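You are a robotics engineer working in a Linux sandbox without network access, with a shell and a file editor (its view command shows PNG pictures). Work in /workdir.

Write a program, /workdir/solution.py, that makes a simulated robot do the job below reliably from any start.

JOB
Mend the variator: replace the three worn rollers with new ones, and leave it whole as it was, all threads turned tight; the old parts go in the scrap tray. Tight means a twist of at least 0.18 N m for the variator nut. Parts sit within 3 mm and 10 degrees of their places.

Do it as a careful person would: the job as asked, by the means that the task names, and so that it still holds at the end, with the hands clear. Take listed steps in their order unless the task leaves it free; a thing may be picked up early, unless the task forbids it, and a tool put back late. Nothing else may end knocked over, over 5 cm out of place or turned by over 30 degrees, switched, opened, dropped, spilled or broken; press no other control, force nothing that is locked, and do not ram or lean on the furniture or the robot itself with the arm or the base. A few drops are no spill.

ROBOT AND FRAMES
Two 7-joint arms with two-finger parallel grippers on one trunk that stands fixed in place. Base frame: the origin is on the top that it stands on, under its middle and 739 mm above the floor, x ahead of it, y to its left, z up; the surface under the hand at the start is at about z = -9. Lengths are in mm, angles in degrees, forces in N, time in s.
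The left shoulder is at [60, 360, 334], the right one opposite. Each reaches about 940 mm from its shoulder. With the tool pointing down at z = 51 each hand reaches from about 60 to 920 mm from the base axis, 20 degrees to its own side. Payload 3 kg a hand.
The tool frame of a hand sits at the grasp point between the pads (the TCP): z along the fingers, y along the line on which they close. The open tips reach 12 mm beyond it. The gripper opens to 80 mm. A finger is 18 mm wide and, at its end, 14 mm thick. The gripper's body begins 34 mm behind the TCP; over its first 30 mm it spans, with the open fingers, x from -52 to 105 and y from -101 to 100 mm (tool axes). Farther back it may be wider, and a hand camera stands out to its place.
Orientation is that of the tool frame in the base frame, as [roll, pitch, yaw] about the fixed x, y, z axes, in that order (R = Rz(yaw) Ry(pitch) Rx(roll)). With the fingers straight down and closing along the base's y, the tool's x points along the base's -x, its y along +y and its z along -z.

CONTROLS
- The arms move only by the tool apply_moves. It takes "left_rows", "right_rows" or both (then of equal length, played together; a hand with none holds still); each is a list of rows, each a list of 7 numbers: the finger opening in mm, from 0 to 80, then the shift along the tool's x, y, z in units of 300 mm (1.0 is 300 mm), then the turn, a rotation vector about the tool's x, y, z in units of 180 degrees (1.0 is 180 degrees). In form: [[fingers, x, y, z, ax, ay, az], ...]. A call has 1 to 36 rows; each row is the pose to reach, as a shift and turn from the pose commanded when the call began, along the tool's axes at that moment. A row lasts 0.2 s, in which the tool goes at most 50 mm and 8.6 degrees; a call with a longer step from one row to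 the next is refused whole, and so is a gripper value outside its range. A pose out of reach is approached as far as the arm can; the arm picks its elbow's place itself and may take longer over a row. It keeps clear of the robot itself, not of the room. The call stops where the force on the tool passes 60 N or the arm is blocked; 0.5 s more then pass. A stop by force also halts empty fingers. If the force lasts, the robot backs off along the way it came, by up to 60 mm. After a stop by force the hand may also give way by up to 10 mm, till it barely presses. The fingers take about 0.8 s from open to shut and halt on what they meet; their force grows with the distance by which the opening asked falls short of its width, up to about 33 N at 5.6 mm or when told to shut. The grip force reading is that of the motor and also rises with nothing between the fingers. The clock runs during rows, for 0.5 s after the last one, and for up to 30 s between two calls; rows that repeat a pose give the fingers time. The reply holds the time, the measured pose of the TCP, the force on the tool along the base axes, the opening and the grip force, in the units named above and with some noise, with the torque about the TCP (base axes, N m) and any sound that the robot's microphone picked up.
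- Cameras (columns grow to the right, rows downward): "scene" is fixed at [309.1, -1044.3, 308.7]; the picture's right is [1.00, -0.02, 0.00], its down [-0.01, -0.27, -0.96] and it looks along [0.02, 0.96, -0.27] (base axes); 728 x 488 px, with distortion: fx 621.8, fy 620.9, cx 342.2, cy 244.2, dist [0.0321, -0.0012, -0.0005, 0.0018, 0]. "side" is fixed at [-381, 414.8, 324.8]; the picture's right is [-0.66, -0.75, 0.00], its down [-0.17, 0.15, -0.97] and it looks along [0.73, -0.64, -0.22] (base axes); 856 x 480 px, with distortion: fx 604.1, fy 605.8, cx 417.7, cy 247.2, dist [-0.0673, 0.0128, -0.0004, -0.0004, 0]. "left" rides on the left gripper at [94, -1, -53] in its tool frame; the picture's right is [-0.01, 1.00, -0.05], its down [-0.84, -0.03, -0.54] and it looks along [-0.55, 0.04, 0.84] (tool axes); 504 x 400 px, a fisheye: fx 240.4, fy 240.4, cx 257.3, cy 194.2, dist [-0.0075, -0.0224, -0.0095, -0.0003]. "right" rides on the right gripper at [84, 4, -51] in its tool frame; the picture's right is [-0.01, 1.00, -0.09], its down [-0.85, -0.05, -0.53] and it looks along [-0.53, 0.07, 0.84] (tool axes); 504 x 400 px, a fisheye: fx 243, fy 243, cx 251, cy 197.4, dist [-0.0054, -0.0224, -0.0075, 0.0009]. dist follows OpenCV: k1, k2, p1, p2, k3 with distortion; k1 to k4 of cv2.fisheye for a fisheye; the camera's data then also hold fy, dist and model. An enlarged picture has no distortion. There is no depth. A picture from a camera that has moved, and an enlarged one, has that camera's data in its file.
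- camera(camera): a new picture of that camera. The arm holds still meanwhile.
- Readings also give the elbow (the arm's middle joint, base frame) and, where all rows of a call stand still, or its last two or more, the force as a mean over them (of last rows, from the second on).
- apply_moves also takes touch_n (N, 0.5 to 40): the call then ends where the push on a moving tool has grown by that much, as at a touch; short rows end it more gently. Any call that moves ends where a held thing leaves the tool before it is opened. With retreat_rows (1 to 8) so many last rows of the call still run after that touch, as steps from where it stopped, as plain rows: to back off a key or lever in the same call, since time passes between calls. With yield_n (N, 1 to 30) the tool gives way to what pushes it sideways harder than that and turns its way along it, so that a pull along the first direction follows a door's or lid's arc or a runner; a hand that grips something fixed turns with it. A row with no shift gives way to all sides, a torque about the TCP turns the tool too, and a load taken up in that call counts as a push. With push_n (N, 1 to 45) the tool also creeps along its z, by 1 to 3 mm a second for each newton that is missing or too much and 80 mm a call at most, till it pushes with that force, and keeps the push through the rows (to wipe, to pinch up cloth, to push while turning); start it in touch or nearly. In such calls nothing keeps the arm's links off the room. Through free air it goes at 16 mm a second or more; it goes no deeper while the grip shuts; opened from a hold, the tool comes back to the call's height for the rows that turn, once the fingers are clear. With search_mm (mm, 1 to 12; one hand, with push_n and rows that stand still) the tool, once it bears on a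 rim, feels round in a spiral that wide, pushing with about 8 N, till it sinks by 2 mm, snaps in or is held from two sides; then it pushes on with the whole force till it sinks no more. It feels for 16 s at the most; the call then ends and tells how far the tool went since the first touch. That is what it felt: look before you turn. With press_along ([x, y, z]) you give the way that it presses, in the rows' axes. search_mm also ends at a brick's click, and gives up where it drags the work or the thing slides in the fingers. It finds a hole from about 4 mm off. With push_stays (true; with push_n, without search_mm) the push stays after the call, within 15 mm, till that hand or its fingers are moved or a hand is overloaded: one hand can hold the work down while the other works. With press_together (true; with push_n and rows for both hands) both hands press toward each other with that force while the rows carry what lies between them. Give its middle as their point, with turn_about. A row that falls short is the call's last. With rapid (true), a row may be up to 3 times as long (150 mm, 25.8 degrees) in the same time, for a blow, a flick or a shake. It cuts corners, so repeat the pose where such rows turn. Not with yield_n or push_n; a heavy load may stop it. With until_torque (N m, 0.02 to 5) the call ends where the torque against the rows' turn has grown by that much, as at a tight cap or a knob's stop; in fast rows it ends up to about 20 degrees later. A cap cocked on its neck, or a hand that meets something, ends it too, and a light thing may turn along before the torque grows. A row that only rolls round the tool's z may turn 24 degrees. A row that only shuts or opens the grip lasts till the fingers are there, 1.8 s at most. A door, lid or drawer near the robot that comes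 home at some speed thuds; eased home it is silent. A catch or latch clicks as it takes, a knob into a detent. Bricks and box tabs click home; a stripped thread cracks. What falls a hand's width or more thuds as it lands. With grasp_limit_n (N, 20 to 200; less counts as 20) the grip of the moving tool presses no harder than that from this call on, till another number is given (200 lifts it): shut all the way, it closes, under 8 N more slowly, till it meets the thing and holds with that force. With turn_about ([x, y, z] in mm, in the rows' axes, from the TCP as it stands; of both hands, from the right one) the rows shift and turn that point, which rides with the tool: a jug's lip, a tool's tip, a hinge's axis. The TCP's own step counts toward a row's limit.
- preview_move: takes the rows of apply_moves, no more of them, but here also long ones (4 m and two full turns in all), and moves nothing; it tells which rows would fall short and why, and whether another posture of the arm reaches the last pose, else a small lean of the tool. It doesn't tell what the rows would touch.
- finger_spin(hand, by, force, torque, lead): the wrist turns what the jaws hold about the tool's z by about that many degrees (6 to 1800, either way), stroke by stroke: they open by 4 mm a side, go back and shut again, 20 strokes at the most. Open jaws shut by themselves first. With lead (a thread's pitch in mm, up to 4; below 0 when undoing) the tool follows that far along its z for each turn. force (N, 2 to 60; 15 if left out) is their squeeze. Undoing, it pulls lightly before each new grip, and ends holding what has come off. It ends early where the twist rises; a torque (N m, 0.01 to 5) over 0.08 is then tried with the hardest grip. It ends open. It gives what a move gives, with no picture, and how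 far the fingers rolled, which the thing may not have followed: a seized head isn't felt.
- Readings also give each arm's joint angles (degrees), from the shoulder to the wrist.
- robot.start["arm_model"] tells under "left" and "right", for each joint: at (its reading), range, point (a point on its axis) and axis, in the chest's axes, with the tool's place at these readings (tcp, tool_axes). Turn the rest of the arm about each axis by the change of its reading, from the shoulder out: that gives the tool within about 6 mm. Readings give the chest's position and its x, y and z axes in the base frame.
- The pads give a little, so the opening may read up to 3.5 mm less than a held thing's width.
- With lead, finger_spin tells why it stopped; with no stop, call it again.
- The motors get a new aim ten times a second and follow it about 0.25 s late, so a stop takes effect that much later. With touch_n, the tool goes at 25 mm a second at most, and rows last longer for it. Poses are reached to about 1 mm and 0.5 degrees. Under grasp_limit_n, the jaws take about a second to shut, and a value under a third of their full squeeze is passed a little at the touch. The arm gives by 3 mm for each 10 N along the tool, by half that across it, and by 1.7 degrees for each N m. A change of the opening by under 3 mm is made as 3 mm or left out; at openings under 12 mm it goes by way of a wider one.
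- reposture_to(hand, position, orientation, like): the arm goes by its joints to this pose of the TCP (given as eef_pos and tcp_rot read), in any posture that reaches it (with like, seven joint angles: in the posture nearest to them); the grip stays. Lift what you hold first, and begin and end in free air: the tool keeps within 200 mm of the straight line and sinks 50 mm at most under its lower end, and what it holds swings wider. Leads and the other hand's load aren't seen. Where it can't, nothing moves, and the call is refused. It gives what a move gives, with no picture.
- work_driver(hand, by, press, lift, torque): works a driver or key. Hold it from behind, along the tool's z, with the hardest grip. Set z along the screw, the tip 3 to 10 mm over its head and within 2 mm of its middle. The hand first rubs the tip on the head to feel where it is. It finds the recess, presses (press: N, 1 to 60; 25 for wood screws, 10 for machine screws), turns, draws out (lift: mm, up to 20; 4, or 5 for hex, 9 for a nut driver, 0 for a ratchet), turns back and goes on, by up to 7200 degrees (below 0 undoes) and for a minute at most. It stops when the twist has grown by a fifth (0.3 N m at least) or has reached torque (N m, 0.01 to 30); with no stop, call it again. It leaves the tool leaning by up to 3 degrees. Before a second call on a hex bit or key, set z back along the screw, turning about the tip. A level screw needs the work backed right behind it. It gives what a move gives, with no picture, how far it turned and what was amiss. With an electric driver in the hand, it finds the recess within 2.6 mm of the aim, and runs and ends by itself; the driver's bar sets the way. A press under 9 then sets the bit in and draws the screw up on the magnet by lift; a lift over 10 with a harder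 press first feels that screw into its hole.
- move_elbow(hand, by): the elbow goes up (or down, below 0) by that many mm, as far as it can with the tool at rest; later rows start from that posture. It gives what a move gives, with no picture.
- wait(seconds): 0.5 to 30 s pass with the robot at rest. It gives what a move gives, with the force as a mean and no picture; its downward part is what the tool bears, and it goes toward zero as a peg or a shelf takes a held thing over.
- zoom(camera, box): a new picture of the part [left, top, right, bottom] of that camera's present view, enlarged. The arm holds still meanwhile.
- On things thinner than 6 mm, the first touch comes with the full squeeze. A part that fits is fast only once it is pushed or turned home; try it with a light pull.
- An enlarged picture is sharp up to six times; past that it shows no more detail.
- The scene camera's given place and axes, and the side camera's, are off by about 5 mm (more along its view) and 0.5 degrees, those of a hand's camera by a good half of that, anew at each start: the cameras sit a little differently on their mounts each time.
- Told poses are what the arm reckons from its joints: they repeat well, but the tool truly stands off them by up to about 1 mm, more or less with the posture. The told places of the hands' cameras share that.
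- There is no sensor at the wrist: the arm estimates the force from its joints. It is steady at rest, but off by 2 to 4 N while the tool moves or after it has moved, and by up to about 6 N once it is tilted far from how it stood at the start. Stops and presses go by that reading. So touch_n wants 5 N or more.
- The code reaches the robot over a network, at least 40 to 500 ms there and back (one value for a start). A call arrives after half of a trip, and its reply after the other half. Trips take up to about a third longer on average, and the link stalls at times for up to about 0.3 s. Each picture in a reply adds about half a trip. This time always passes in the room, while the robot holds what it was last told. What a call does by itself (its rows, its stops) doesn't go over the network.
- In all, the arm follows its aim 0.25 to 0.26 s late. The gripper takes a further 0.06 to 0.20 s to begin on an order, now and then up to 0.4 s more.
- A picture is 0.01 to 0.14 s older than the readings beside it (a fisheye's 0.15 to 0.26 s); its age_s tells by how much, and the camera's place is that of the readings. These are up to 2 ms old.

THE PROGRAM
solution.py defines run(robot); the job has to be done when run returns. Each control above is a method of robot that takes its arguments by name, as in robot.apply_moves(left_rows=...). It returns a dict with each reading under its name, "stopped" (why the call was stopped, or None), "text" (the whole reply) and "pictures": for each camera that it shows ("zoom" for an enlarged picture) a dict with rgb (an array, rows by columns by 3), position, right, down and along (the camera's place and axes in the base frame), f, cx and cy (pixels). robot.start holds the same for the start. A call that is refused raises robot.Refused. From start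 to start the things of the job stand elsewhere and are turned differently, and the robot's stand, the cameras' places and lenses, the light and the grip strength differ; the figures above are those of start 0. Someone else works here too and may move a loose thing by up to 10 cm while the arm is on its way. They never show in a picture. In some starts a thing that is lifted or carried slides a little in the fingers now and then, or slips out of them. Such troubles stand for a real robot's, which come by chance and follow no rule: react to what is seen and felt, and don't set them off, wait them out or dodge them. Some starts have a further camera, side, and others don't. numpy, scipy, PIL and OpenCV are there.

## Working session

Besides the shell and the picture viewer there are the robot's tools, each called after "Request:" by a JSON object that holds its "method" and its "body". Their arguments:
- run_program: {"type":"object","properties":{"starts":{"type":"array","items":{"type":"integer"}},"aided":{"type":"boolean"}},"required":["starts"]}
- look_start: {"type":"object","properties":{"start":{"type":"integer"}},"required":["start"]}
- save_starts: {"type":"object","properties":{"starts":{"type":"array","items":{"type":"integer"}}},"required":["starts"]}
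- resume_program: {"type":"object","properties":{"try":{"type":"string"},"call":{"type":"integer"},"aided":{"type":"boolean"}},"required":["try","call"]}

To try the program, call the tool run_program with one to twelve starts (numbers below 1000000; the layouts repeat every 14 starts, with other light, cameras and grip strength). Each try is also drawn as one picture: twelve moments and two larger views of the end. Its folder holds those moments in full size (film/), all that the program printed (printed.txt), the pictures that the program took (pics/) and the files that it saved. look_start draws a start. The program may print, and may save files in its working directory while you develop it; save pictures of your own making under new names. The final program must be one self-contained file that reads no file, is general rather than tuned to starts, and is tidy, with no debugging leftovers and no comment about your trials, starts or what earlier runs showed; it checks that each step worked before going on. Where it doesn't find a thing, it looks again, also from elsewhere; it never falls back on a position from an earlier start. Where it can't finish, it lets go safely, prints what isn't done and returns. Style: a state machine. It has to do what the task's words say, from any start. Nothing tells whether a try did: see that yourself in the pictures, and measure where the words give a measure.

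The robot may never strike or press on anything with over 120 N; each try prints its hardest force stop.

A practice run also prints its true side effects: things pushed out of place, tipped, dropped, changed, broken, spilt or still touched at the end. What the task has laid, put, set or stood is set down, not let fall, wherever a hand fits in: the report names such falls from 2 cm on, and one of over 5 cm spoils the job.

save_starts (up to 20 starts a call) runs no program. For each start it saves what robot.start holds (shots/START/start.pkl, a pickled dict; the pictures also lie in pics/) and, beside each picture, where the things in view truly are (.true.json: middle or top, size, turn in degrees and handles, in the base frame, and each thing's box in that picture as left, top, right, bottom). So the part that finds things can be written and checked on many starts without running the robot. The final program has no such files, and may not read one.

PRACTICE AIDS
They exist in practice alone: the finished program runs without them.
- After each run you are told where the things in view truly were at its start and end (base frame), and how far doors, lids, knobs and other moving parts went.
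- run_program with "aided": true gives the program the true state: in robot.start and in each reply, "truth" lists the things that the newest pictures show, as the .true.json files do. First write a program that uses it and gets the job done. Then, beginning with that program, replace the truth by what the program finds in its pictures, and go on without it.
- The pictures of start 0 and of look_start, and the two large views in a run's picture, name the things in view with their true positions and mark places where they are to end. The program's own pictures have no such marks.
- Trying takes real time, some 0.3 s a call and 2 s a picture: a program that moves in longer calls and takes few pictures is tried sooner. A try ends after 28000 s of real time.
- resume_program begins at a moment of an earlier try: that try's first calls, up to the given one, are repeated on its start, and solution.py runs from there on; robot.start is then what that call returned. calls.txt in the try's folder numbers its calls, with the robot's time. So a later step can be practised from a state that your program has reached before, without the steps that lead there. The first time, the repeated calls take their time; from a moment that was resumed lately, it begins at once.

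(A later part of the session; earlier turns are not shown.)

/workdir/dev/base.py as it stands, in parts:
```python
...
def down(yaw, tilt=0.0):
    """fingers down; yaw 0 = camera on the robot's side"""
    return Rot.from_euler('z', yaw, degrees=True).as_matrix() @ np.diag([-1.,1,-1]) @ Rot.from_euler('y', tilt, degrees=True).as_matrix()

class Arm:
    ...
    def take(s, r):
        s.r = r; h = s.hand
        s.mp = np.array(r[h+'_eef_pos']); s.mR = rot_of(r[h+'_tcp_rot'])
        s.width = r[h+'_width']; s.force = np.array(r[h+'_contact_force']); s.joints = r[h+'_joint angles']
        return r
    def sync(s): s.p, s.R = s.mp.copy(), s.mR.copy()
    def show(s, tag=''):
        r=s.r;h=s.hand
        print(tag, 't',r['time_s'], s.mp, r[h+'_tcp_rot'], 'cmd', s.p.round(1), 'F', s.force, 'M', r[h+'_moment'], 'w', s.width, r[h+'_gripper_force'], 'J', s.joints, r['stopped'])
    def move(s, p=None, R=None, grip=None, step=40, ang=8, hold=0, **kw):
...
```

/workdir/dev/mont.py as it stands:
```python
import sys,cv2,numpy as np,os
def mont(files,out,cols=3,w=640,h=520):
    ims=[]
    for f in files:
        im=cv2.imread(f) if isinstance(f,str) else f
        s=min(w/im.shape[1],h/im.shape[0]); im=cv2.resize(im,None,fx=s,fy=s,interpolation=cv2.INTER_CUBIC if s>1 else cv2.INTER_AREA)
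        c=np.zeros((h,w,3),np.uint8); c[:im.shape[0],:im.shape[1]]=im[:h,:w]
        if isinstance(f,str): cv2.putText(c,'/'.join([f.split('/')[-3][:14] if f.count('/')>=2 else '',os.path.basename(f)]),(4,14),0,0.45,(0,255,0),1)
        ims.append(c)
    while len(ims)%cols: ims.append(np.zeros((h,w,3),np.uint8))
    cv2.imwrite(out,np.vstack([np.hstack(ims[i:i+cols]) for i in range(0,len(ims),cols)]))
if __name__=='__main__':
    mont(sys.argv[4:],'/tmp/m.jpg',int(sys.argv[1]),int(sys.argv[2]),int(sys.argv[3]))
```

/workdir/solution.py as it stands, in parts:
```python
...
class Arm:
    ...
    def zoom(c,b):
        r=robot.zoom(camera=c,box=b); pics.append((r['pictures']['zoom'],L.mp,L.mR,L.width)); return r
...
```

View /tmp/m.jpg

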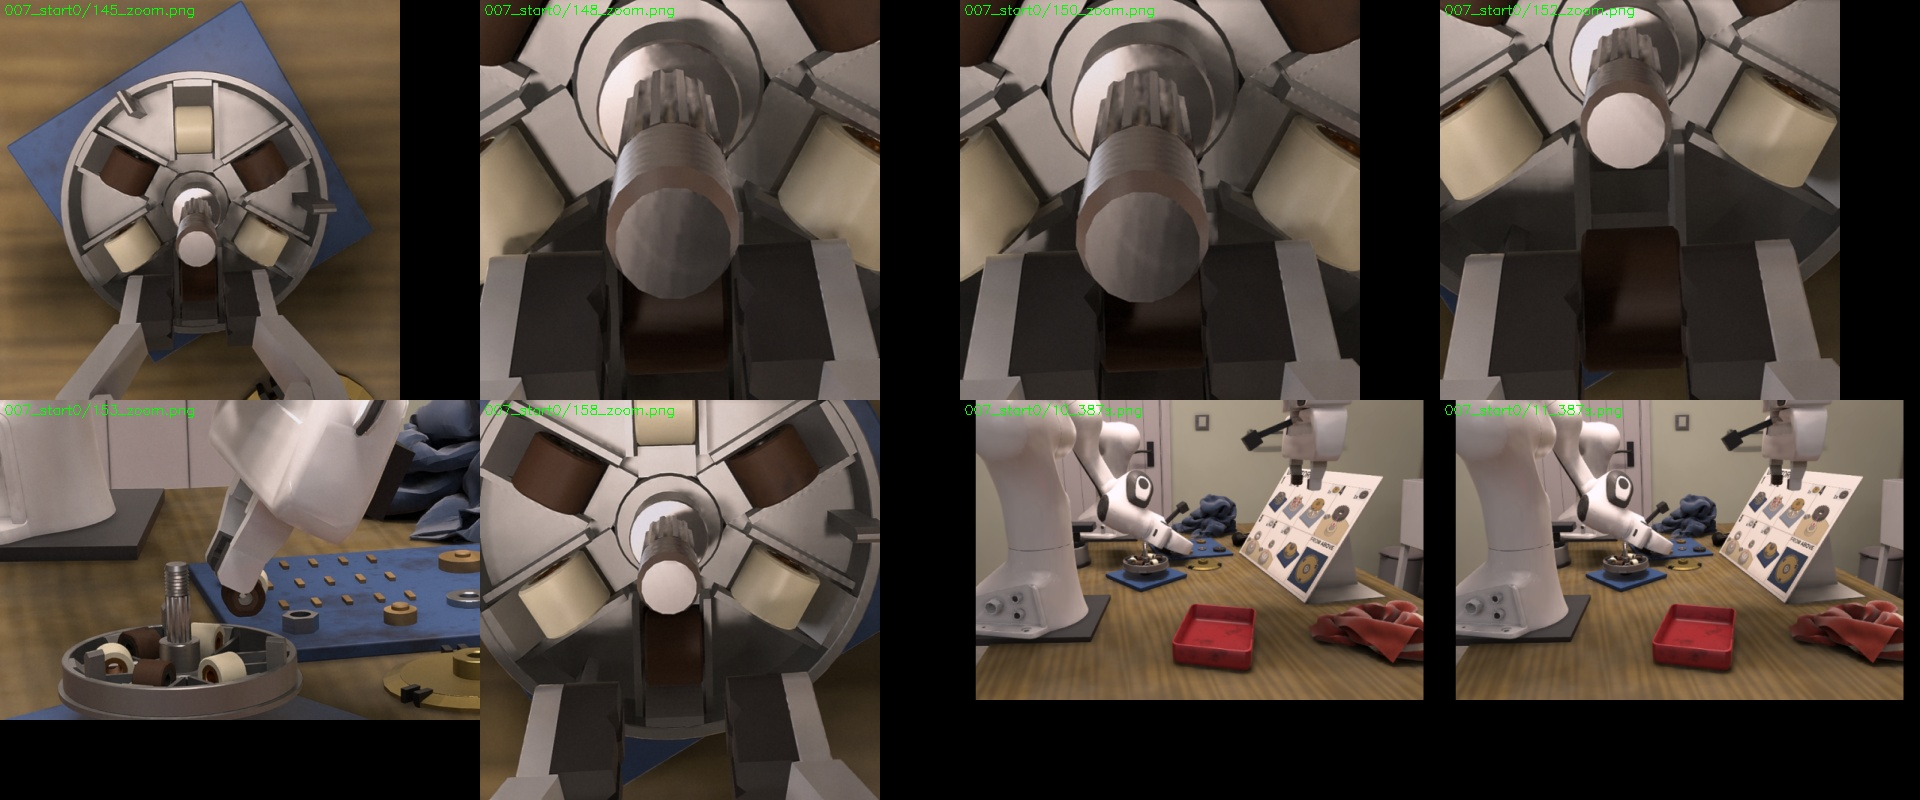

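```bash
cd /workdir
cat dev/base.py > solution.py; cat >> solution.py <<'E'
import time
def short(r):
    return ' | '.join(l for l in r['text'].split('\n') if not l.startswith(('right_','chest','left_elbow','left_joint a','left_tcp','left_gripper')))
def run(robot):
    L, Rr = Arm(robot,'left'), Arm(robot,'right')
    def tr(*names):
        r=robot.zoom(camera='scene',box=[225,190,325,270])
        print('   TRUTH',[(t['name'][9:],t.get('centre'),t.get('yaw'),t.get('tilt'),t['foot_top_z']) for t in r['truth'] if any(n in t['name'] for n in ('nut','pulley'))])
    def roll(a,step=20,lead=1.8,**kw):
        n=math.ceil(abs(a)/step)
        rows=[[L.grip,0,0,lead*a*i/n/360/300,0,0,a*i/n/180] for i in range(1,n+1)]
        r=L.take(robot.apply_moves(left_rows=rows,**kw))
        if r['stopped']: L.sync()
        else: L.p=L.p+L.R[:,2]*lead*a/360; L.R=L.R@Rot.from_euler('z',a,degrees=True).as_matrix()
        return r
    x,y=222.8,-126.8
    L.grip=0
    L.move([x,y,104],down(20),hold=2); L.show()
    L.move([x+0.7,y,88],step=0.7,touch_n=5); L.show('touch'); tr()
    L.move([x,y,L.p[2]-0.8],down(20))
    for i in range(9):
        try: r=roll(240,until_torque=0.25)
        except robot.Refused as e:
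            print(e); r=roll(240,step=8,until_torque=0.25)
        L.show('turned')
        if r['stopped']: break
        L.move(grip=27); roll(-240,lead=0); L.move(grip=0); L.show('regrip')
        if i in (0,1,4): tr()
    tr(); print(short(r))
    L.take(robot.wait(seconds=0.5)); L.show('wait')
    for i in range(8):
        r=roll(1.5,lead=0); L.show('small')
    tr()
    L.move(grip=27,hold=2); L.show('open'); tr()
    r=L.take(robot.finger_spin(hand='left',by=60,force=40,torque=0.3,lead=1.8)); L.sync(); print(short(r)); tr()
E
```

```text
(no output)
```

Request:
{"method": "resume_program", "body": {"try": "runs/003_start0", "call": 26, "aided": true}}

```text
start 0: the program ran to its end; ended at 279 s after 51 calls; force stops 0; side effects: the hand isn't clear of va nut; picture: runs/008_start0/film.png
truly, at the start (base frame, mm): variator pulley middle [221.0, -129.0, 37.0], turned -48.0 degrees; cream roller middle [242.0, -152.0, 35.0], turned -48.0 degrees; cream roller middle [243.0, 121.0, 9.0], turned -177.0 degrees; cream roller middle [227.0, 211.0, 9.0], turned -3.0 degrees; cream roller middle [228.0, 159.0, 9.0], turned -160.0 degrees; ramp plate middle [221.0, -129.0, 50.0], turned -48.0 degrees; starter gear middle [221.0, -129.0, 63.0], turned -48.0 degrees; thick washer middle [221.0, -129.0, 69.0], turned -48.0 degrees; variator nut middle [221.0, -129.0, 76.0], turned -48.0 degrees; worn roller middle [211.0, -159.0, 35.0], turned -108.0 degrees; scrap tray top [370.0, -458.0, -6.0], turned -103.0 degrees; red towel middle [646.0, -456.0, 11.0], its own corners [[659.0, -456.0, -8.0], [536.0, -414.0, -6.0], [621.0, -529.0, -5.0], [717.0, -460.0, -9.0]], 20% lying open; variator leaflet middle [610.0, -95.0, 118.0],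 turned -78.0 degrees; scrap tray middle [370.0, -458.0, 7.0], turned -103.0 degrees; black rag middle [530.0, 188.0, 8.0], its own corners [[580.0, 234.0, 3.0], [536.0, 219.0, -9.0], [564.0, 198.0, 15.0], [577.0, 185.0, -9.0]], 23% lying open; blue roller board middle [329.0, 138.0, 0.0], turned -76.0 degrees
truly, at the end (base frame, mm): variator pulley middle [223.0, -126.0, 37.0], turned -59.0 degrees; cream roller middle [240.0, -154.0, 35.0], turned -59.0 degrees; cream roller middle [243.0, 121.0, 9.0], turned -177.0 degrees; cream roller middle [227.0, 211.0, 9.0], turned -3.0 degrees; cream roller middle [228.0, 159.0, 9.0], turned -160.0 degrees; ramp plate middle [223.0, -127.0, 50.0], turned -59.0 degrees; starter gear middle [223.0, -127.0, 63.0], turned -60.0 degrees; thick washer middle [223.0, -127.0, 69.0], turned -60.0 degrees; variator nut middle [223.0, -126.0, 76.0], turned 40.0 degrees; worn roller middle [208.0, -155.0, 35.0], turned -119.0 degrees; scrap tray top [370.0, -458.0, -6.0], turned -103.0 degrees; red towel middle [646.0, -456.0, 11.0], its own corners [[659.0, -456.0, -8.0], [536.0, -414.0, -6.0], [621.0, -529.0, -5.0], [717.0, -460.0, -9.0]], 20% lying open; blue roller board middle [329.0, 138.0, 0.0], turned -76.0 degrees; scrap tray middle [370.0, -458.0, 7.0], turned -103.0 degrees; variator leaflet middle [610.0, -95.0, 118.0], turned -78.0 degrees; black rag middle [530.0, 188.0, 8.0], its own corners [[580.0, 234.0, 3.0], [536.0, 219.0, -9.0], [564.0, 198.0, 15.0], [577.0, 185.0, -9.0]], 23% lying open
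6] [-179.9, -0.2, 85.7] cmd [ 222.6 -126.4   84.6] F [-1.   4.4  1. ] M [0.01, 0.0, -0.19] w 17.7 32.8 J [76.8, 20.1, -4.9, 134.4, 3.9, 25.8, -25.5] None
small t 259.4 [ 222.6 -126.4   84.6] [-179.9, -0.2, 84.7] cmd [ 222.6 -126.4   84.6] F [-0.7  1.5 -1.3] M [-0.01, -0.02, 0.18] w 17.7 32.6 J [76.6, 20.1, -4.7, 134.4, 3.7, 25.8, -26.4] None
small t 260.3 [ 222.6 -126.4   84.6] [-179.9, -0.2, 83.2] cmd [ 222.6 -126.4   84.6] F [0.4 2.3 0.2] M [-0.1, 0.12, 0.22] w 17.7 32.6 J [76.3, 20.1, -4.4, 134.4, 3.4, 25.8, -27.7] None
small t 261.2 [ 222.5 -126.4   84.6] [-179.9, -0.2, 81.8] cmd [ 222.6 -126.4   84.6] F [ 0.3  2.1 -1.3] M [-0.06, 0.14, 0.19] w 17.7 32.7 J [75.9, 20.1, -4.1, 134.4, 3.2, 25.8, -29.0] None
small t 262.0 [ 222.6 -126.9   84.6] [-179.9, -0.2, 80.3] cmd [ 222.6 -126.4   84.6] F [-1.6  4.3 -0.2] M [-0.35, -0.04, 0.2] w 17.7 32.9 J [75.6, 20.1, -3.8, 134.3, 2.9, 25.8, -30.3] None
small t 262.9 [ 222.6 -126.9   84.6] [-179.9, -0.2, 78.9] cmd [ 222.6 -126.4   84.6] F [-0.7  1.1 -1. ] M [0.08, 0.01, 0.23] w 17.7 33.3 J [75.3, 20.1, -3.5, 134.3, 2.7, 25.8, -31.5] None
small t 263.8 [ 222.7 -126.8   84.6] [-179.9, -0.2, 77.5] cmd [ 222.6 -126.4   84.6] F [-0.6 -0.2  0.1] M [0.11, -0.05, 0.31] w 17.7 33.0 J [75.0, 20.1, -3.2, 134.3, 2.4, 25.8, -32.7] None
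small t 264.7 [ 222.7 -126.7   84.6] [-179.9, -0.2, 76.0] cmd [ 222.6 -126.4   84.6] F [-0.4  2.4  1.7] M [0.11, 0.34, 0.29] w 17.7 33.2 J [74.7, 20.1, -2.9, 134.3, 2.1, 25.9, -34.0] None
small t 265.5 [ 222.7 -126.8   84.6] [-179.9, -0.2, 74.6] cmd [ 222.6 -126.4   84.6] F [-0.1  2.1  1.3] M [0.09, 0.1, 0.35] w 17.7 33.2 J [74.4, 20.1, -2.6, 134.3, 1.9, 25.9, -35.2] None
   TRUTH [('pulley', [223.0, -127.0, 37.0], -54.0, 0, [-9.0, 83.0]), ('nut', [223.0, -127.0, 76.0], 45.0, 0, [72.0, 81.0])]
open t 267.3 [ 222.7 -126.8   84.6] [-179.9, -0.2, 73.9] cmd [ 222.6 -126.4   84.6] F [ 0.9  0.9 -1.1] M [-0.02, 0.18, 0.01] w 26.7 0.1 J [74.2, 20.1, -2.5, 134.3, 1.8, 25.8, -35.8] None
   TRUTH [('pulley', [223.0, -127.0, 37.0], -54.0, 0, [-9.0, 83.0]), ('nut', [223.0, -127.0, 76.0], 45.0, 0, [72.0, 81.0])]
time_s: 279.1 | left_eef_pos: [222.9, -126.6, 84.4] | left_contact_force: [-0.7, 1.3, -1.5] | left_mean force: [-0.61, 1.4, -1.43] | left_moment: [-0.15, 0.0, 0.06] | left_width: 28.8 | fingers rolled: 1.0 | strokes: 2 | stopped: the twist at the wrist rose to the torque asked for
   TRUTH [('pulley', [223.0, -126.0, 37.0], -59.0, 0, [-9.0, 83.0]), ('nut', [223.0, -126.0, 76.0], 40.0, 0, [72.0, 81.0])]
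```

```bash
cd /workdir; cat runs/008_start0/printed.txt | sed 's/ J \[[^]]*\] / /; s/cmd \[[^]]*\]//; s/\.0,/,/g; s/  */ /g' | head -32
```

```text
 t 186.8 [ 222.9 -126.2 103.7] [-180, 0.1, -159.8] F [ 0.6 0.8 -1.7] M [-0.04, -0.1, -0.06] w 17.7 33.1 None
touch t 190.6 [ 223.1 -126.6 93.9] [179.9, 0.1, -159.8] F [0.2 2.3 0.1] M [-0.09, -0.06, 0.0] w 17.7 32.7 stopped in row 16 (left hand): the force on the tool changed by as much as was asked; the commanded pose now lies on the row's line, as far along as the tool got
 TRUTH [('pulley', [223, -126, 37.0], -47, 0, [-9, 83.0]), ('nut', [223, -126, 85.0], 50, 0, [80, 89.0])]
turned t 195.3 [ 222.5 -126.2 92.8] [179.8, 0, -40.4] F [-4.1 2.4 3.2] M [0.15, 0.02, 0.02] w 17.7 32.9 None
regrip t 200.9 [ 223.3 -126.3 92. ] [-179.8, -0.1, -160.1] F [ 0.9 2.1 -1.5] M [-0.19, 0.16, -0.02] w 17.7 32.9 None
 TRUTH [('pulley', [223, -127, 37.0], -47, 0, [-9, 83.0]), ('nut', [223, -127, 84.0], 169, 0, [79, 88.0])]
turned t 204.8 [ 222.6 -126.5 90.9] [-179.9, 0.1, -40.4] F [-1.1 3.5 1.2] M [-0.09, 0.06, -0.05] w 17.7 32.9 None
regrip t 210.1 [ 223. -126.7 90.9] [180, -0.1, -160.4] F [-0.7 0.8 -1.7] M [0.02, -0.07, 0.07] w 17.7 33.0 None
 TRUTH [('pulley', [223, -127, 37.0], -47, 0, [-9, 83.0]), ('nut', [223, -127, 82.0], -71, 0, [78, 87.0])]
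turned t 214.2 [ 222.9 -126.7 89.5] [179.9, -0.1, -40.4] F [-0.3 1.9 -1.5] M [-0.14, 0.01, -0.04] w 17.7 33.0 None
regrip t 219.6 [ 223. -126.9 89.4] [-179.9, -0.2, -160.4] F [-0.6 1.4 1.3] M [-0.08, 0.09, 0.02] w 17.7 33.1 None
turned t 223.2 [ 222.7 -126.7 88.2] [180, -0.1, -40.3] F [ 0. 2.3 -0.2] M [-0.18, 0.03, -0.01] w 17.7 33.3 None
regrip t 228.6 [ 222.8 -126.8 88.2] [-179.9, -0.3, -160.1] F [ 0.3 0.7 -1. ] M [-0.14, 0.06, 0.04] w 17.7 33.5 None
turned t 231.7 [ 222.6 -126.7 87.2] [180, -0.1, -40.2] F [0.4 1.1 0.1] M [0.08, -0.08, 0.04] w 17.7 33.1 None
regrip t 237.4 [ 223.1 -126.5 87.2] [-179.8, -0.3, -160.3] F [ 0.1 2.4 -1.4] M [-0.16, 0.08, 0.07] w 17.7 32.6 None
 TRUTH [('pulley', [223, -127, 37.0], -47, 0, [-9, 83.0]), ('nut', [223, -127, 79.0], -71, 0, [74, 84.0])]
turned t 241.1 [ 222.4 -126.4 86. ] [-180, -0.1, -40.5] F [-1.9 1.6 -0.8] M [-0.03, -0.03, 0.06] w 17.7 33.2 None
regrip t 246.5 [ 223. -126.7 86.3] [-179.7, 0.1, -160.1] F [-0.7 0.2 -0.3] M [0.17, -0.08, 0.04] w 17.7 33.2 None
turned t 249.6 [ 222.4 -126.4 85. ] [-179.8, 0.2, -40.5] F [-2.3 3.1 -1.2] M [0.31, -0.01, 0.05] w 17.7 33.2 None
regrip t 255.0 [ 223.3 -126.9 84.9] [-179.9, -0.2, -160.1] F [-1.6 2. -1. ] M [-0.1, -0.09, -0.01] w 17.7 32.6 None
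turned t 257.1 [ 222.6 -126.4 84.6] [-179.9, -0.2, 85.5] F [-0.6 2.1 -0.1] M [-0.04, 0.01, -0.27] w 17.7 33.2 stopped in row 8 (left hand): the torque grew by the amount asked; the commanded pose is now the measured one
 TRUTH [('pulley', [223, -126, 37.0], -52, 0, [-9, 83.0]), ('nut', [223, -126, 76.0], 56, 0, [72, 81.0])]
time_s: 257.1 | left_eef_pos: [222.6, -126.4, 84.6] | left_contact_force: [-0.6, 2.1, -0.1] | left_moment: [-0.04, 0.01, -0.27] | left_width: 17.7 | left joints allow a turn about the tool's z of: [230, -170.0] | stopped in row 8 (left hand): the torque grew by the amount asked; the commanded pose is now the measured one
wait t 258.5 [ 222.6 -126.4 84.6] [-179.9, -0.2, 85.7] F [-1. 4.4 1. ] M [0.01, 0, -0.19] w 17.7 32.8 None
small t 259.4 [ 222.6 -126.4 84.6] [-179.9, -0.2, 84.7] F [-0.7 1.5 -1.3] M [-0.01, -0.02, 0.18] w 17.7 32.6 None
small t 260.3 [ 222.6 -126.4 84.6] [-179.9, -0.2, 83.2] F [0.4 2.3 0.2] M [-0.1, 0.12, 0.22] w 17.7 32.6 None
small t 261.2 [ 222.5 -126.4 84.6] [-179.9, -0.2, 81.8] F [ 0.3 2.1 -1.3] M [-0.06, 0.14, 0.19] w 17.7 32.7 None
small t 262.0 [ 222.6 -126.9 84.6] [-179.9, -0.2, 80.3] F [-1.6 4.3 -0.2] M [-0.35, -0.04, 0.2] w 17.7 32.9 None
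small t 262.9 [ 222.6 -126.9 84.6] [-179.9, -0.2, 78.9] F [-0.7 1.1 -1. ] M [0.08, 0.01, 0.23] w 17.7 33.3 None
small t 263.8 [ 222.7 -126.8 84.6] [-179.9, -0.2, 77.5] F [-0.6 -0.2 0.1] M [0.11, -0.05, 0.31] w 17.7 33.0 None
small t 264.7 [ 222.7 -126.7 84.6] [-179.9, -0.2, 76.0] F [-0.4 2.4 1.7] M [0.11, 0.34, 0.29] w 17.7 33.2 None
small t 265.5 [ 222.7 -126.8 84.6] [-179.9, -0.2, 74.6] F [-0.1 2.1 1.3] M [0.09, 0.1, 0.35] w 17.7 33.2 None
```

```bash
cd /workdir
cat > dev/geo_fit.py <<'E'
"""bundle adjustment of the variator's dimensions from start-0 pictures"""
import sys; sys.path.insert(0,'dev')
import numpy as np, cv2, pickle
from scipy.optimize import least_squares
from scipy.spatial.transform import Rotation as Rot
from mont import mont
A=pickle.load(open('runs/003_start0/pics.pkl','rb')); B=pickle.load(open('runs/004_start0/pics.pkl','rb')); C=pickle.load(open('runs/007_start0/pics.pkl','rb'))
views=[(A[i],4,0) for i in range(8)]+[(B[2],3,1),(B[3],3,1),(B[7],2,2),(B[8],2,2),(B[12],1,3),(B[13],1,3)]+[(B[i],0,4) for i in (17,18,19,22,23)]+[(C[0],0,4)]
G=dict(base=72.4,base_z=0.6,fl_r=58.7,fl_z0=20.5,fl_z1=23,rim_r=56.4,rim_in=53.5,rim_z=38,pl_r=50.5,pl_ze=44.5,pl_in=41,pl_z=48.5,hub_r=13.3,hub_z=58.2,
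       gear_r=19.2,gear_z=66.9,wa_r=13.3,wa_z=71.7,nut=9.05,nut_z=81,tip_r=5,tip_z=83.2,col_r=9.7,col_z=45,sl_in=41,sl_out=50.5,sl_v0=2.45,sl_v1=6.4,sl_z=50.3,
       dx=0,dy=0,dz=0,ax=0,ay=0,az=0,pc=0)
for k in range(5): G.update({f'x{k}':221 if k==0 else 222.7,f'y{k}':-129 if k==0 else -127,f'a{k}':-48 if k==0 else -47})
for k in range(len(views)): G.update({f'ex{k}':0,f'ey{k}':0,f'ez{k}':0})
def circ(r,z,n):
    a=np.arange(n)*2*np.pi/n; return np.c_[r*np.cos(a),r*np.sin(a),np.full(n,z)],np.c_[-np.sin(a),np.cos(a),0*a]
def seg(p,q,n,turns=(0,)):
    p,q=np.array(p,float),np.array(q,float); t=np.linspace(.12,.88,n)[:,None]; P=p+(q-p)*t; T=np.tile((q-p)/np.linalg.norm(q-p),(n,1))
    Rs=[Rot.from_euler('z',a,degrees=True).as_matrix() for a in turns]
    return np.vstack([P@R.T for R in Rs]),np.vstack([T@R.T for R in Rs])
def model(g,lv):
    b=g['base']; E=[seg((b,-b,g['base_z']),(b,b,g['base_z']),25,(0,90,180,270)),circ(g['fl_r'],g['fl_z0'],90),circ(g['fl_r'],g['fl_z1'],90),circ(g['rim_r'],g['rim_z'],90),circ(g['rim_in'],g['rim_z'],90),circ(g['tip_r'],g['tip_z'],24)]
    O=[(58,21,22.6),(53,21,37.5),(55.8,21,37),(5.5,40,80)]
    if lv==0: E+=[circ(g['col_r'],g['col_z'],24)]
    if lv>=1:
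        E+=[circ(g['pl_r'],g['pl_ze'],90),circ(g['pl_in'],g['pl_z'],70)]; O+=[(50,42,44),(40.5,42,48),(13,48,57.8)]
        z=g['sl_z']
        for s in (1,-1):
            E+=[seg((g['sl_in'],s*g['sl_v1'],z),(g['sl_out'],s*g['sl_v1'],z),4,(30,150,270)),seg((g['sl_in'],s*g['sl_v0'],z),(g['sl_out'],s*g['sl_v0'],z),4,(30,150,270)),seg((g['sl_in'],s*g['sl_v0'],z),(g['sl_in'],s*g['sl_v1'],z),2,(30,150,270)),seg((g['sl_out'],s*g['sl_v0'],z),(g['sl_out'],s*g['sl_v1'],z),2,(30,150,270))]
    if lv==1: E+=[circ(g['hub_r'],g['hub_z'],36)]
    if lv>=2:
        E+=[seg((g['gear_r'],-.3,g['gear_z']),(g['gear_r'],.3,g['gear_z']),1,np.arange(24)*15)]; O+=[(18.5,58.5,66.4)]
    if lv>=3: E+=[circ(g['wa_r'],g['wa_z'],36)]; O+=[(12.8,67,71.3)]
    if lv>=4: n=g['nut']; E+=[seg((n,-n*.577,g['nut_z']),(n,n*.577,g['nut_z']),6,np.arange(6)*60)]; O+=[(9,72,80.5)]
    return np.vstack([e[0] for e in E]),np.vstack([e[1] for e in E]),O
def cam(g,i):
    (c,p,R,w),lv,k=views[i]
    j=[m for m in range(len(views)) if (views[m][0][1]==p).all()][0]
    pos=c['position']+R@[g['dx'],g['dy'],g['dz']]+[g[f'ex{j}'],g[f'ey{j}'],g[f'ez{j}']]
    ax=np.array([c['right'],c['down'],c['along']])@Rot.from_rotvec(R@[g['ax'],g['ay'],g['az']],degrees=True).as_matrix().T
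    Rm=Rot.from_euler('z',g[f'a{k}'],degrees=True).as_matrix()
    pos=Rm.T@(pos-[g[f'x{k}'],g[f'y{k}'],0]); ax=ax@Rm
    def pr(P):
        d=(P-pos)@ax.T; return d[:,:2]/d[:,2:]*c['f']+[c['cx']+g['pc'],c['cy']+g['pc']]
    return pos,pr
def visible(P,pos,O):
    ok=np.ones(len(P),bool); D=pos-P
    for r,z0,z1 in O:
        t0=np.maximum((z0-P[:,2])/D[:,2],0); t1=(z1-P[:,2])/D[:,2]
        t=np.clip(-(P[:,:2]*D[:,:2]).sum(1)/(D[:,:2]**2).sum(1),t0,np.maximum(t1,t0))
        ok&=~((t1>t0)&(np.hypot(*(P+t[:,None]*D)[:,:2].T)<r))
    return ok
IM=[cv2.GaussianBlur(np.sqrt(v[0][0]['rgb'].astype(np.float32)/255),(0,0),0.8) for v in views]
def match(g,i,mm):
    P,T,O=model(g,views[i][1]); pos,pr=cam(g,i); q=pr(P); t=pr(P+.1*T)-q; t/=np.linalg.norm(t,axis=1)[:,None]; n=np.c_[-t[:,1],t[:,0]]
    k=max(2,mm*views[i][0][0]['f']/140); s=np.arange(-k-1,k+1.01,.5)
    pts=q[:,None,None]+s[None,:,None,None]*n[:,None,None]+np.array([-1.5,0,1.5])[None,None,:,None]*t[:,None,None]
    m=pts.reshape(len(P),-1,2).astype(np.float32)
    pro=cv2.remap(IM[i],m[...,0],m[...,1],cv2.INTER_CUBIC).reshape(len(P),len(s),3,3).mean(2)
    gr=np.linalg.norm(pro[:,2:]-pro[:,:-2],axis=2); s=s[1:-1]
    pk=(gr[:,1:-1]>=gr[:,2:])&(gr[:,1:-1]>gr[:,:-2]); sc=gr[:,1:-1]*pk*np.exp(-(s[1:-1]/k)**2)
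    j=sc.argmax(1)+1; r=np.arange(len(P)); a,b,c=gr[r,j-1],gr[r,j],gr[r,j+1]; off=s[j]+.25*(a-c)/(a-2*b+c-1e-9)
    ok=visible(P,pos,O)&(q>k+3).all(1)&(q<500-k).all(1)&(sc.max(1)>.008)
    return ok,q+off[:,None]*n,n
names=list(G); g=dict(G)
def sig(k):
    if k in('dx','dy','dz'): return 3
    if k in('ax','ay','az'): return .3
    if k[0]=='e': return .25
    if k in('base','gear_z'): return .02
    if k=='pc': return .5
    return 1.
for it,mm in enumerate((3,2,1.5,1,.7,.6,.5)):
    M=[match(g,i,mm) for i in range(len(views))]
    free=[k for k in names if it>=2 or k[0] in 'dxya']
    def res(v):
        h=dict(g); h.update(zip(free,v)); out=[]; Ms={lv:model(h,lv)[0] for lv in range(5)}
        for i,(ok,tg,n) in enumerate(M):
            r=((cam(h,i)[1](Ms[views[i][1]][ok])-tg[ok])*n[ok]).sum(1)*140/views[i][0][0]['f']; c=mm/5
            out.append(np.sign(r)*c*np.sqrt(np.log1p((r/c)**2))/.15)
        return np.concatenate(out+[[(h[k]-G[k])/sig(k) for k in free]])
    o=least_squares(res,[g[k] for k in free],max_nfev=5); g.update(zip(free,o.x)); print(it,o.cost,len(o.fun))
print({k:round(float(v),2) for k,v in g.items() if k[0]!='e'})
for i in range(len(views)):
    if g[f'ex{i}']: print(i,np.round([g[f'ex{i}'],g[f'ey{i}'],g[f'ez{i}']],2))
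out=[]
for i in (2,3,9,12,14,19):
    im=cv2.resize(views[i][0][0]['rgb'][...,::-1],None,fx=2,fy=2,interpolation=cv2.INTER_CUBIC); ok=M[i][0]; P,T,O=model(g,views[i][1]); pos,pr=cam(g,i)
    for p,o,v in zip(pr(P),ok,visible(P,pos,O)):
        if v: cv2.circle(im,tuple(np.round(p*2+.5).astype(int)),2,(0,255,0) if o else (0,0,255),-1)
    out.append(im)
mont(out,'/tmp/m.jpg',3,640,640)
E
time python3 dev/geo_fit.py
```

```text
0 66405.37779069046 6893
1 30069.761053132384 6828
2 10626.001217416635 6841
3 3994.4120914098517 7015
4 2347.845390371313 6945
5 1856.2188096153081 6907
6 1469.0012487674253 6886
{'base': 72.4, 'base_z': 2.6, 'fl_r': 58.75, 'fl_z0': 26.09, 'fl_z1': 26.1, 'rim_r': 55.8, 'rim_in': 53.01, 'rim_z': 39.7, 'pl_r': 51.1, 'pl_ze': 45.52, 'pl_in': 42.06, 'pl_z': 48.82, 'hub_r': 13.58, 'hub_z': 59.0, 'gear_r': 19.62, 'gear_z': 66.89, 'wa_r': 13.65, 'wa_z': 72.61, 'nut': 9.33, 'nut_z': 82.46, 'tip_r': 4.84, 'tip_z': 84.4, 'col_r': 9.43, 'col_z': 45.77, 'sl_in': 40.88, 'sl_out': 51.26, 'sl_v0': 2.48, 'sl_v1': 6.86, 'sl_z': 50.52, 'dx': 1.67, 'dy': 1.47, 'dz': -0.38, 'ax': 0.15, 'ay': 0.27, 'az': 0.41, 'pc': -0.22, 'x0': 220.9, 'y0': -128.69, 'a0': -47.55, 'x1': 222.87, 'y1': -126.64, 'a1': -47.43, 'x2': 222.84, 'y2': -126.7, 'a2': -47.45, 'x3': 222.58, 'y3': -126.51, 'a3': -47.45, 'x4': 222.93, 'y4': -126.42, 'a4': -47.42}
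0 [-0.02  0.21 -0.68]
1 [0. 0. 0.]
2 [ 0.15 -0.26  0.35]
3 [0. 0. 0.]
4 [-0.12  0.02  0.09]
5 [ 0. -0.  0.]
6 [-0.01  0.01 -0.27]
7 [-0.  0.  0.]
8 [-0.01 -0.02  0.14]
9 [-0.  0.  0.]
10 [-0.01 -0.02  0.02]
11 [-0. -0.  0.]
12 [ 0.01 -0.03  0.11]
13 [ 0. -0. -0.]
14 [ 0.09 -0.04 -0.12]
15 [0.02 0.08 0.32]
16 [ 0.17 -0.01  0.32]
17 [-0.01  0.11  0.2 ]
18 [0.02 0.07 0.34]
19 [-0.3  -0.25 -0.65]
real	0m22.628s
user	0m27.051s
sys	0m0.382s
```

View /tmp/m.jpg

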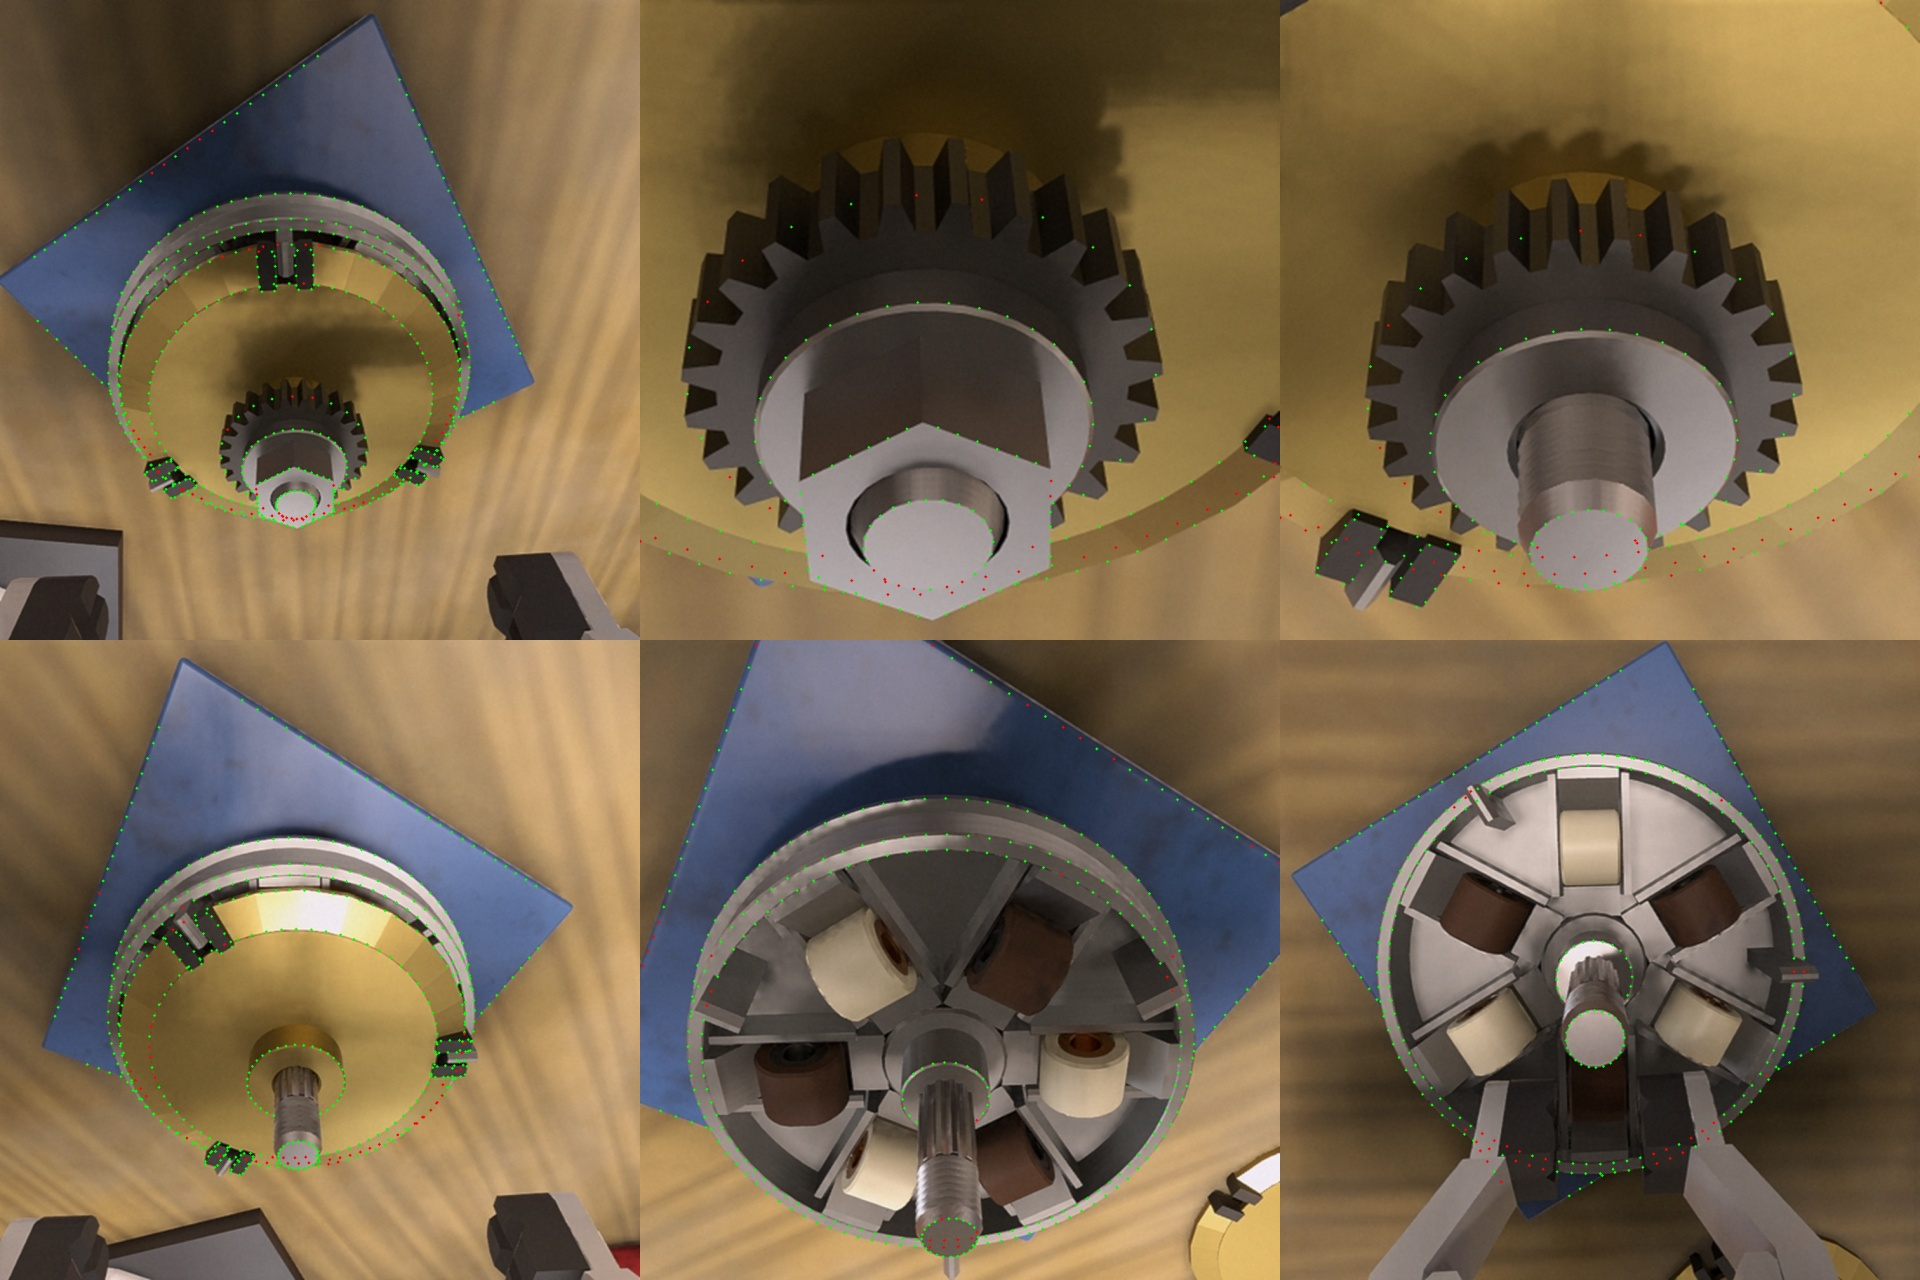

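```bash
cd /workdir; python3 - <<'E'
s=open('dev/geo_fit.py').read()
s=s.replace("G=dict(base=72.4,base_z=0.6,fl_r=58.7,fl_z0=20.5,fl_z1=23,rim_r=56.4,rim_in=53.5,rim_z=38,pl_r=50.5,pl_ze=44.5,pl_in=41,pl_z=48.5,hub_r=13.3,hub_z=58.2,",
"G=dict(base=72.4,base_z=1.5,fl_r=58.7,fl_z1=25,rim_r=55.8,rim_in=53,rim_z=38.6,pl_r=51.1,pl_ze=44.5,pl_in=42,pl_z=47.8,hub_r=13.5,hub_z=58,tx=0,ty=0,w0=8.3,w1=10.3,w_z=34,ramp_u=50.5,ramp_z=37,po0=43.5,po1=52,po_v=1.8,po_z=48.7,po_t=51,po_tv=.6,boss_r=14.3,boss_z=31,ro_r=9.7,ro_h=7.25,ro_u=31.3,ro_z=35.3,core=6,root=16.3,t_tip=.85,t_root=1.6,bore=7.1,nbore=6.3,")
s=s.replace("gear_r=19.2,gear_z=66.9,wa_r=13.3,wa_z=71.7,nut=9.05,nut_z=81,tip_r=5,tip_z=83.2,col_r=9.7,col_z=45,sl_in=41,sl_out=50.5,sl_v0=2.45,sl_v1=6.4,sl_z=50.3","gear_r=19.3,gear_z=66.7,wa_r=13.5,wa_z=71.5,nut=9.2,nut_z=81.2,tip_r=4.85,tip_z=83.3,col_r=9.5,col_z=44.7,sl_in=41,sl_out=51.2,sl_v0=2.45,sl_v1=6.8,sl_z=49.5")
s=s.replace("circ(g['fl_r'],g['fl_z0'],90),","")
s=s.replace("O=[(58,21,22.6),(53,21,37.5),(55.8,21,37),(5.5,40,80)]","O=[(58,22,24.5),(5.8,40,81)]+([(55.3,21,38)] if lv else [(9.3,30,44)])")
s=s.replace("    if lv==0: E+=[circ(g['col_r'],g['col_z'],24)]","""    if lv==0:
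        six=np.arange(6)*60; E+=[circ(g['col_r'],g['col_z'],24),circ(g['boss_r'],g['boss_z'],30),seg((g['ramp_u'],-7,g['ramp_z']),(g['ramp_u'],7,g['ramp_z']),4,six)]
        for s in (1,-1):
            E+=[seg((24,s*g[k],g['w_z']),(50,s*g[k],g['w_z']),6,six) for k in('w0','w1')]
            E+=[seg((g['po0'],s*g['po_tv'],g['po_t']),(g['po1'],s*g['po_tv'],g['po_t']),4,(30,150,270)),seg((g['po0'],s*g['po_v'],g['po_z']),(g['po1'],s*g['po_v'],g['po_z']),4,(30,150,270))]
            E+=[seg((g[k],s*g['po_v'],39),(g[k],s*g['po_v'],48),4,(30,150,270)) for k in('po0','po1')]
            for a in np.radians(np.arange(-50,51,20)):
                p=np.array([g['ro_u']+(g['ro_r']-.7)*np.sin(a),s*g['ro_h'],g['ro_z']+(g['ro_r']-.7)*np.cos(a)]); t=np.array([np.cos(a),0,-np.sin(a)])*.01
                E+=[seg(p-t,p+t,1,six)]""")
s=s.replace("E+=[seg((g['gear_r'],-.3,g['gear_z']),(g['gear_r'],.3,g['gear_z']),1,np.arange(24)*15)];","tt=np.arange(24)*15+7.5; E+=[seg((g['gear_r'],-.01,g['gear_z']),(g['gear_r'],.01,g['gear_z']),1,tt)]+[seg((g['gear_r'],s*g['t_tip'],g['gear_z']),(16.8,s*g['t_root'],g['gear_z']),2,tt) for s in(1,-1)]+[seg((g['root'],-.01,g['gear_z']),(g['root'],.01,g['gear_z']),1,tt+7.5)];")
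s=s.replace("if lv==1: E+=[circ(g['hub_r'],g['hub_z'],36)]","if lv==1: E+=[circ(g['hub_r'],g['hub_z'],36)]\n    if lv in(1,2,3): E+=[circ(g['bore'],g[['hub_z','gear_z','wa_z'][lv-1]],24)]\n    if lv==4: E+=[circ(g['nbore'],g['nut_z'],24)]")
s=s.replace("Rm=Rot.from_euler('z',g[f'a{k}'],degrees=True).as_matrix()","Rm=Rot.from_euler('zxy',[g[f'a{k}'],g['tx'],g['ty']],degrees=True).as_matrix()")
s=s.replace("if k in('base','gear_z')","if k in('base','tip_z')").replace("if k in('ax','ay','az')","if k in('ax','ay','az','tx','ty')")
s=s.replace("dx=0,dy=0,dz=0,ax=0,ay=0,az=0,pc=0","dx=1.67,dy=1.47,dz=.7,ax=.15,ay=.27,az=.41,pc=-.25").replace("(3,2,1.5,1,.7,.6,.5)","(1.5,1,1,1,.7,.6,.5,.4)").replace("for i in (2,3,9,12,14,19)","for i in (11,16,17)").replace("if g[f'ex{i}']:","if abs(g[f'ez{i}'])>.001:")
s=s.replace("-129 if k==0 else -127,f'a{k}':-48 if k==0 else -47","-128.7 if k==0 else -126.6,f'a{k}':-47.5")
open('dev/geo_fit.py','w').write(s)
E
python3 dev/geo_fit.py | tr '\n' ' '
```

```text
0 18459.71019223037 10217 1 9033.432868000657 9846 2 6395.145558888373 9951 3 5263.958188576545 9451 4 2798.5777329367406 9215 5 2278.9652508550307 9141 6 1800.5380224944474 9066 7 1382.0003620494156 9024 {'base': 72.4, 'base_z': 1.53, 'fl_r': 58.8, 'fl_z1': 24.98, 'rim_r': 55.81, 'rim_in': 53.06, 'rim_z': 38.73, 'pl_r': 51.14, 'pl_ze': 44.46, 'pl_in': 42.13, 'pl_z': 47.74, 'hub_r': 13.72, 'hub_z': 58.02, 'tx': 0.1, 'ty': -0.12, 'w0': 8.65, 'w1': 10.74, 'w_z': 33.81, 'ramp_u': 49.98, 'ramp_z': 38.16, 'po0': 45.04, 'po1': 52.14, 'po_v': 2.0, 'po_z': 48.51, 'po_t': 50.52, 'po_tv': 0.64, 'boss_r': 14.68, 'boss_z': 30.98, 'ro_r': 10.03, 'ro_h': 7.38, 'ro_u': 32.21, 'ro_z': 34.52, 'core': 6.0, 'root': 16.3, 't_tip': 0.33, 't_root': 1.53, 'bore': 6.66, 'nbore': 6.19, 'gear_r': 20.12, 'gear_z':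 66.38, 'wa_r': 13.68, 'wa_z': 71.54, 'nut': 9.34, 'nut_z': 81.37, 'tip_r': 4.84, 'tip_z': 83.3, 'col_r': 9.37, 'col_z': 44.52, 'sl_in': 41.01, 'sl_out': 51.3, 'sl_v0': 2.5, 'sl_v1': 6.86, 'sl_z': 49.45, 'dx': 1.63, 'dy': 1.23, 'dz': 0.58, 'ax': 0.11, 'ay': 0.27, 'az': 0.33, 'pc': -0.22, 'x0': 221.0, 'y0': -128.61, 'a0': -47.52, 'x1': 222.93, 'y1': -126.65, 'a1': -47.33, 'x2': 222.9, 'y2': -126.71, 'a2': -47.35, 'x3': 222.66, 'y3': -126.53, 'a3': -47.34, 'x4': 222.96, 'y4': -126.31, 'a4': -47.36} 0 [-0.12  0.22 -0.78] 2 [ 0.12 -0.13  0.35] 4 [-0.    0.01  0.1 ] 6 [-0.   -0.09 -0.32] 8 [-0.01  0.    0.13] 10 [-0.01  0.01  0.01] 12 [ 0.   -0.    0.09] 14 [-0.05  0.06 -0.21] 15 [0.04 0.22 0.26] 16 [0.22 0.01 0.23] 17 [-0.14 -0.01  0.27] 18 [-0.17 -0.26  0.35] 19 [ 0.08 -0.04 -0.69] 
```

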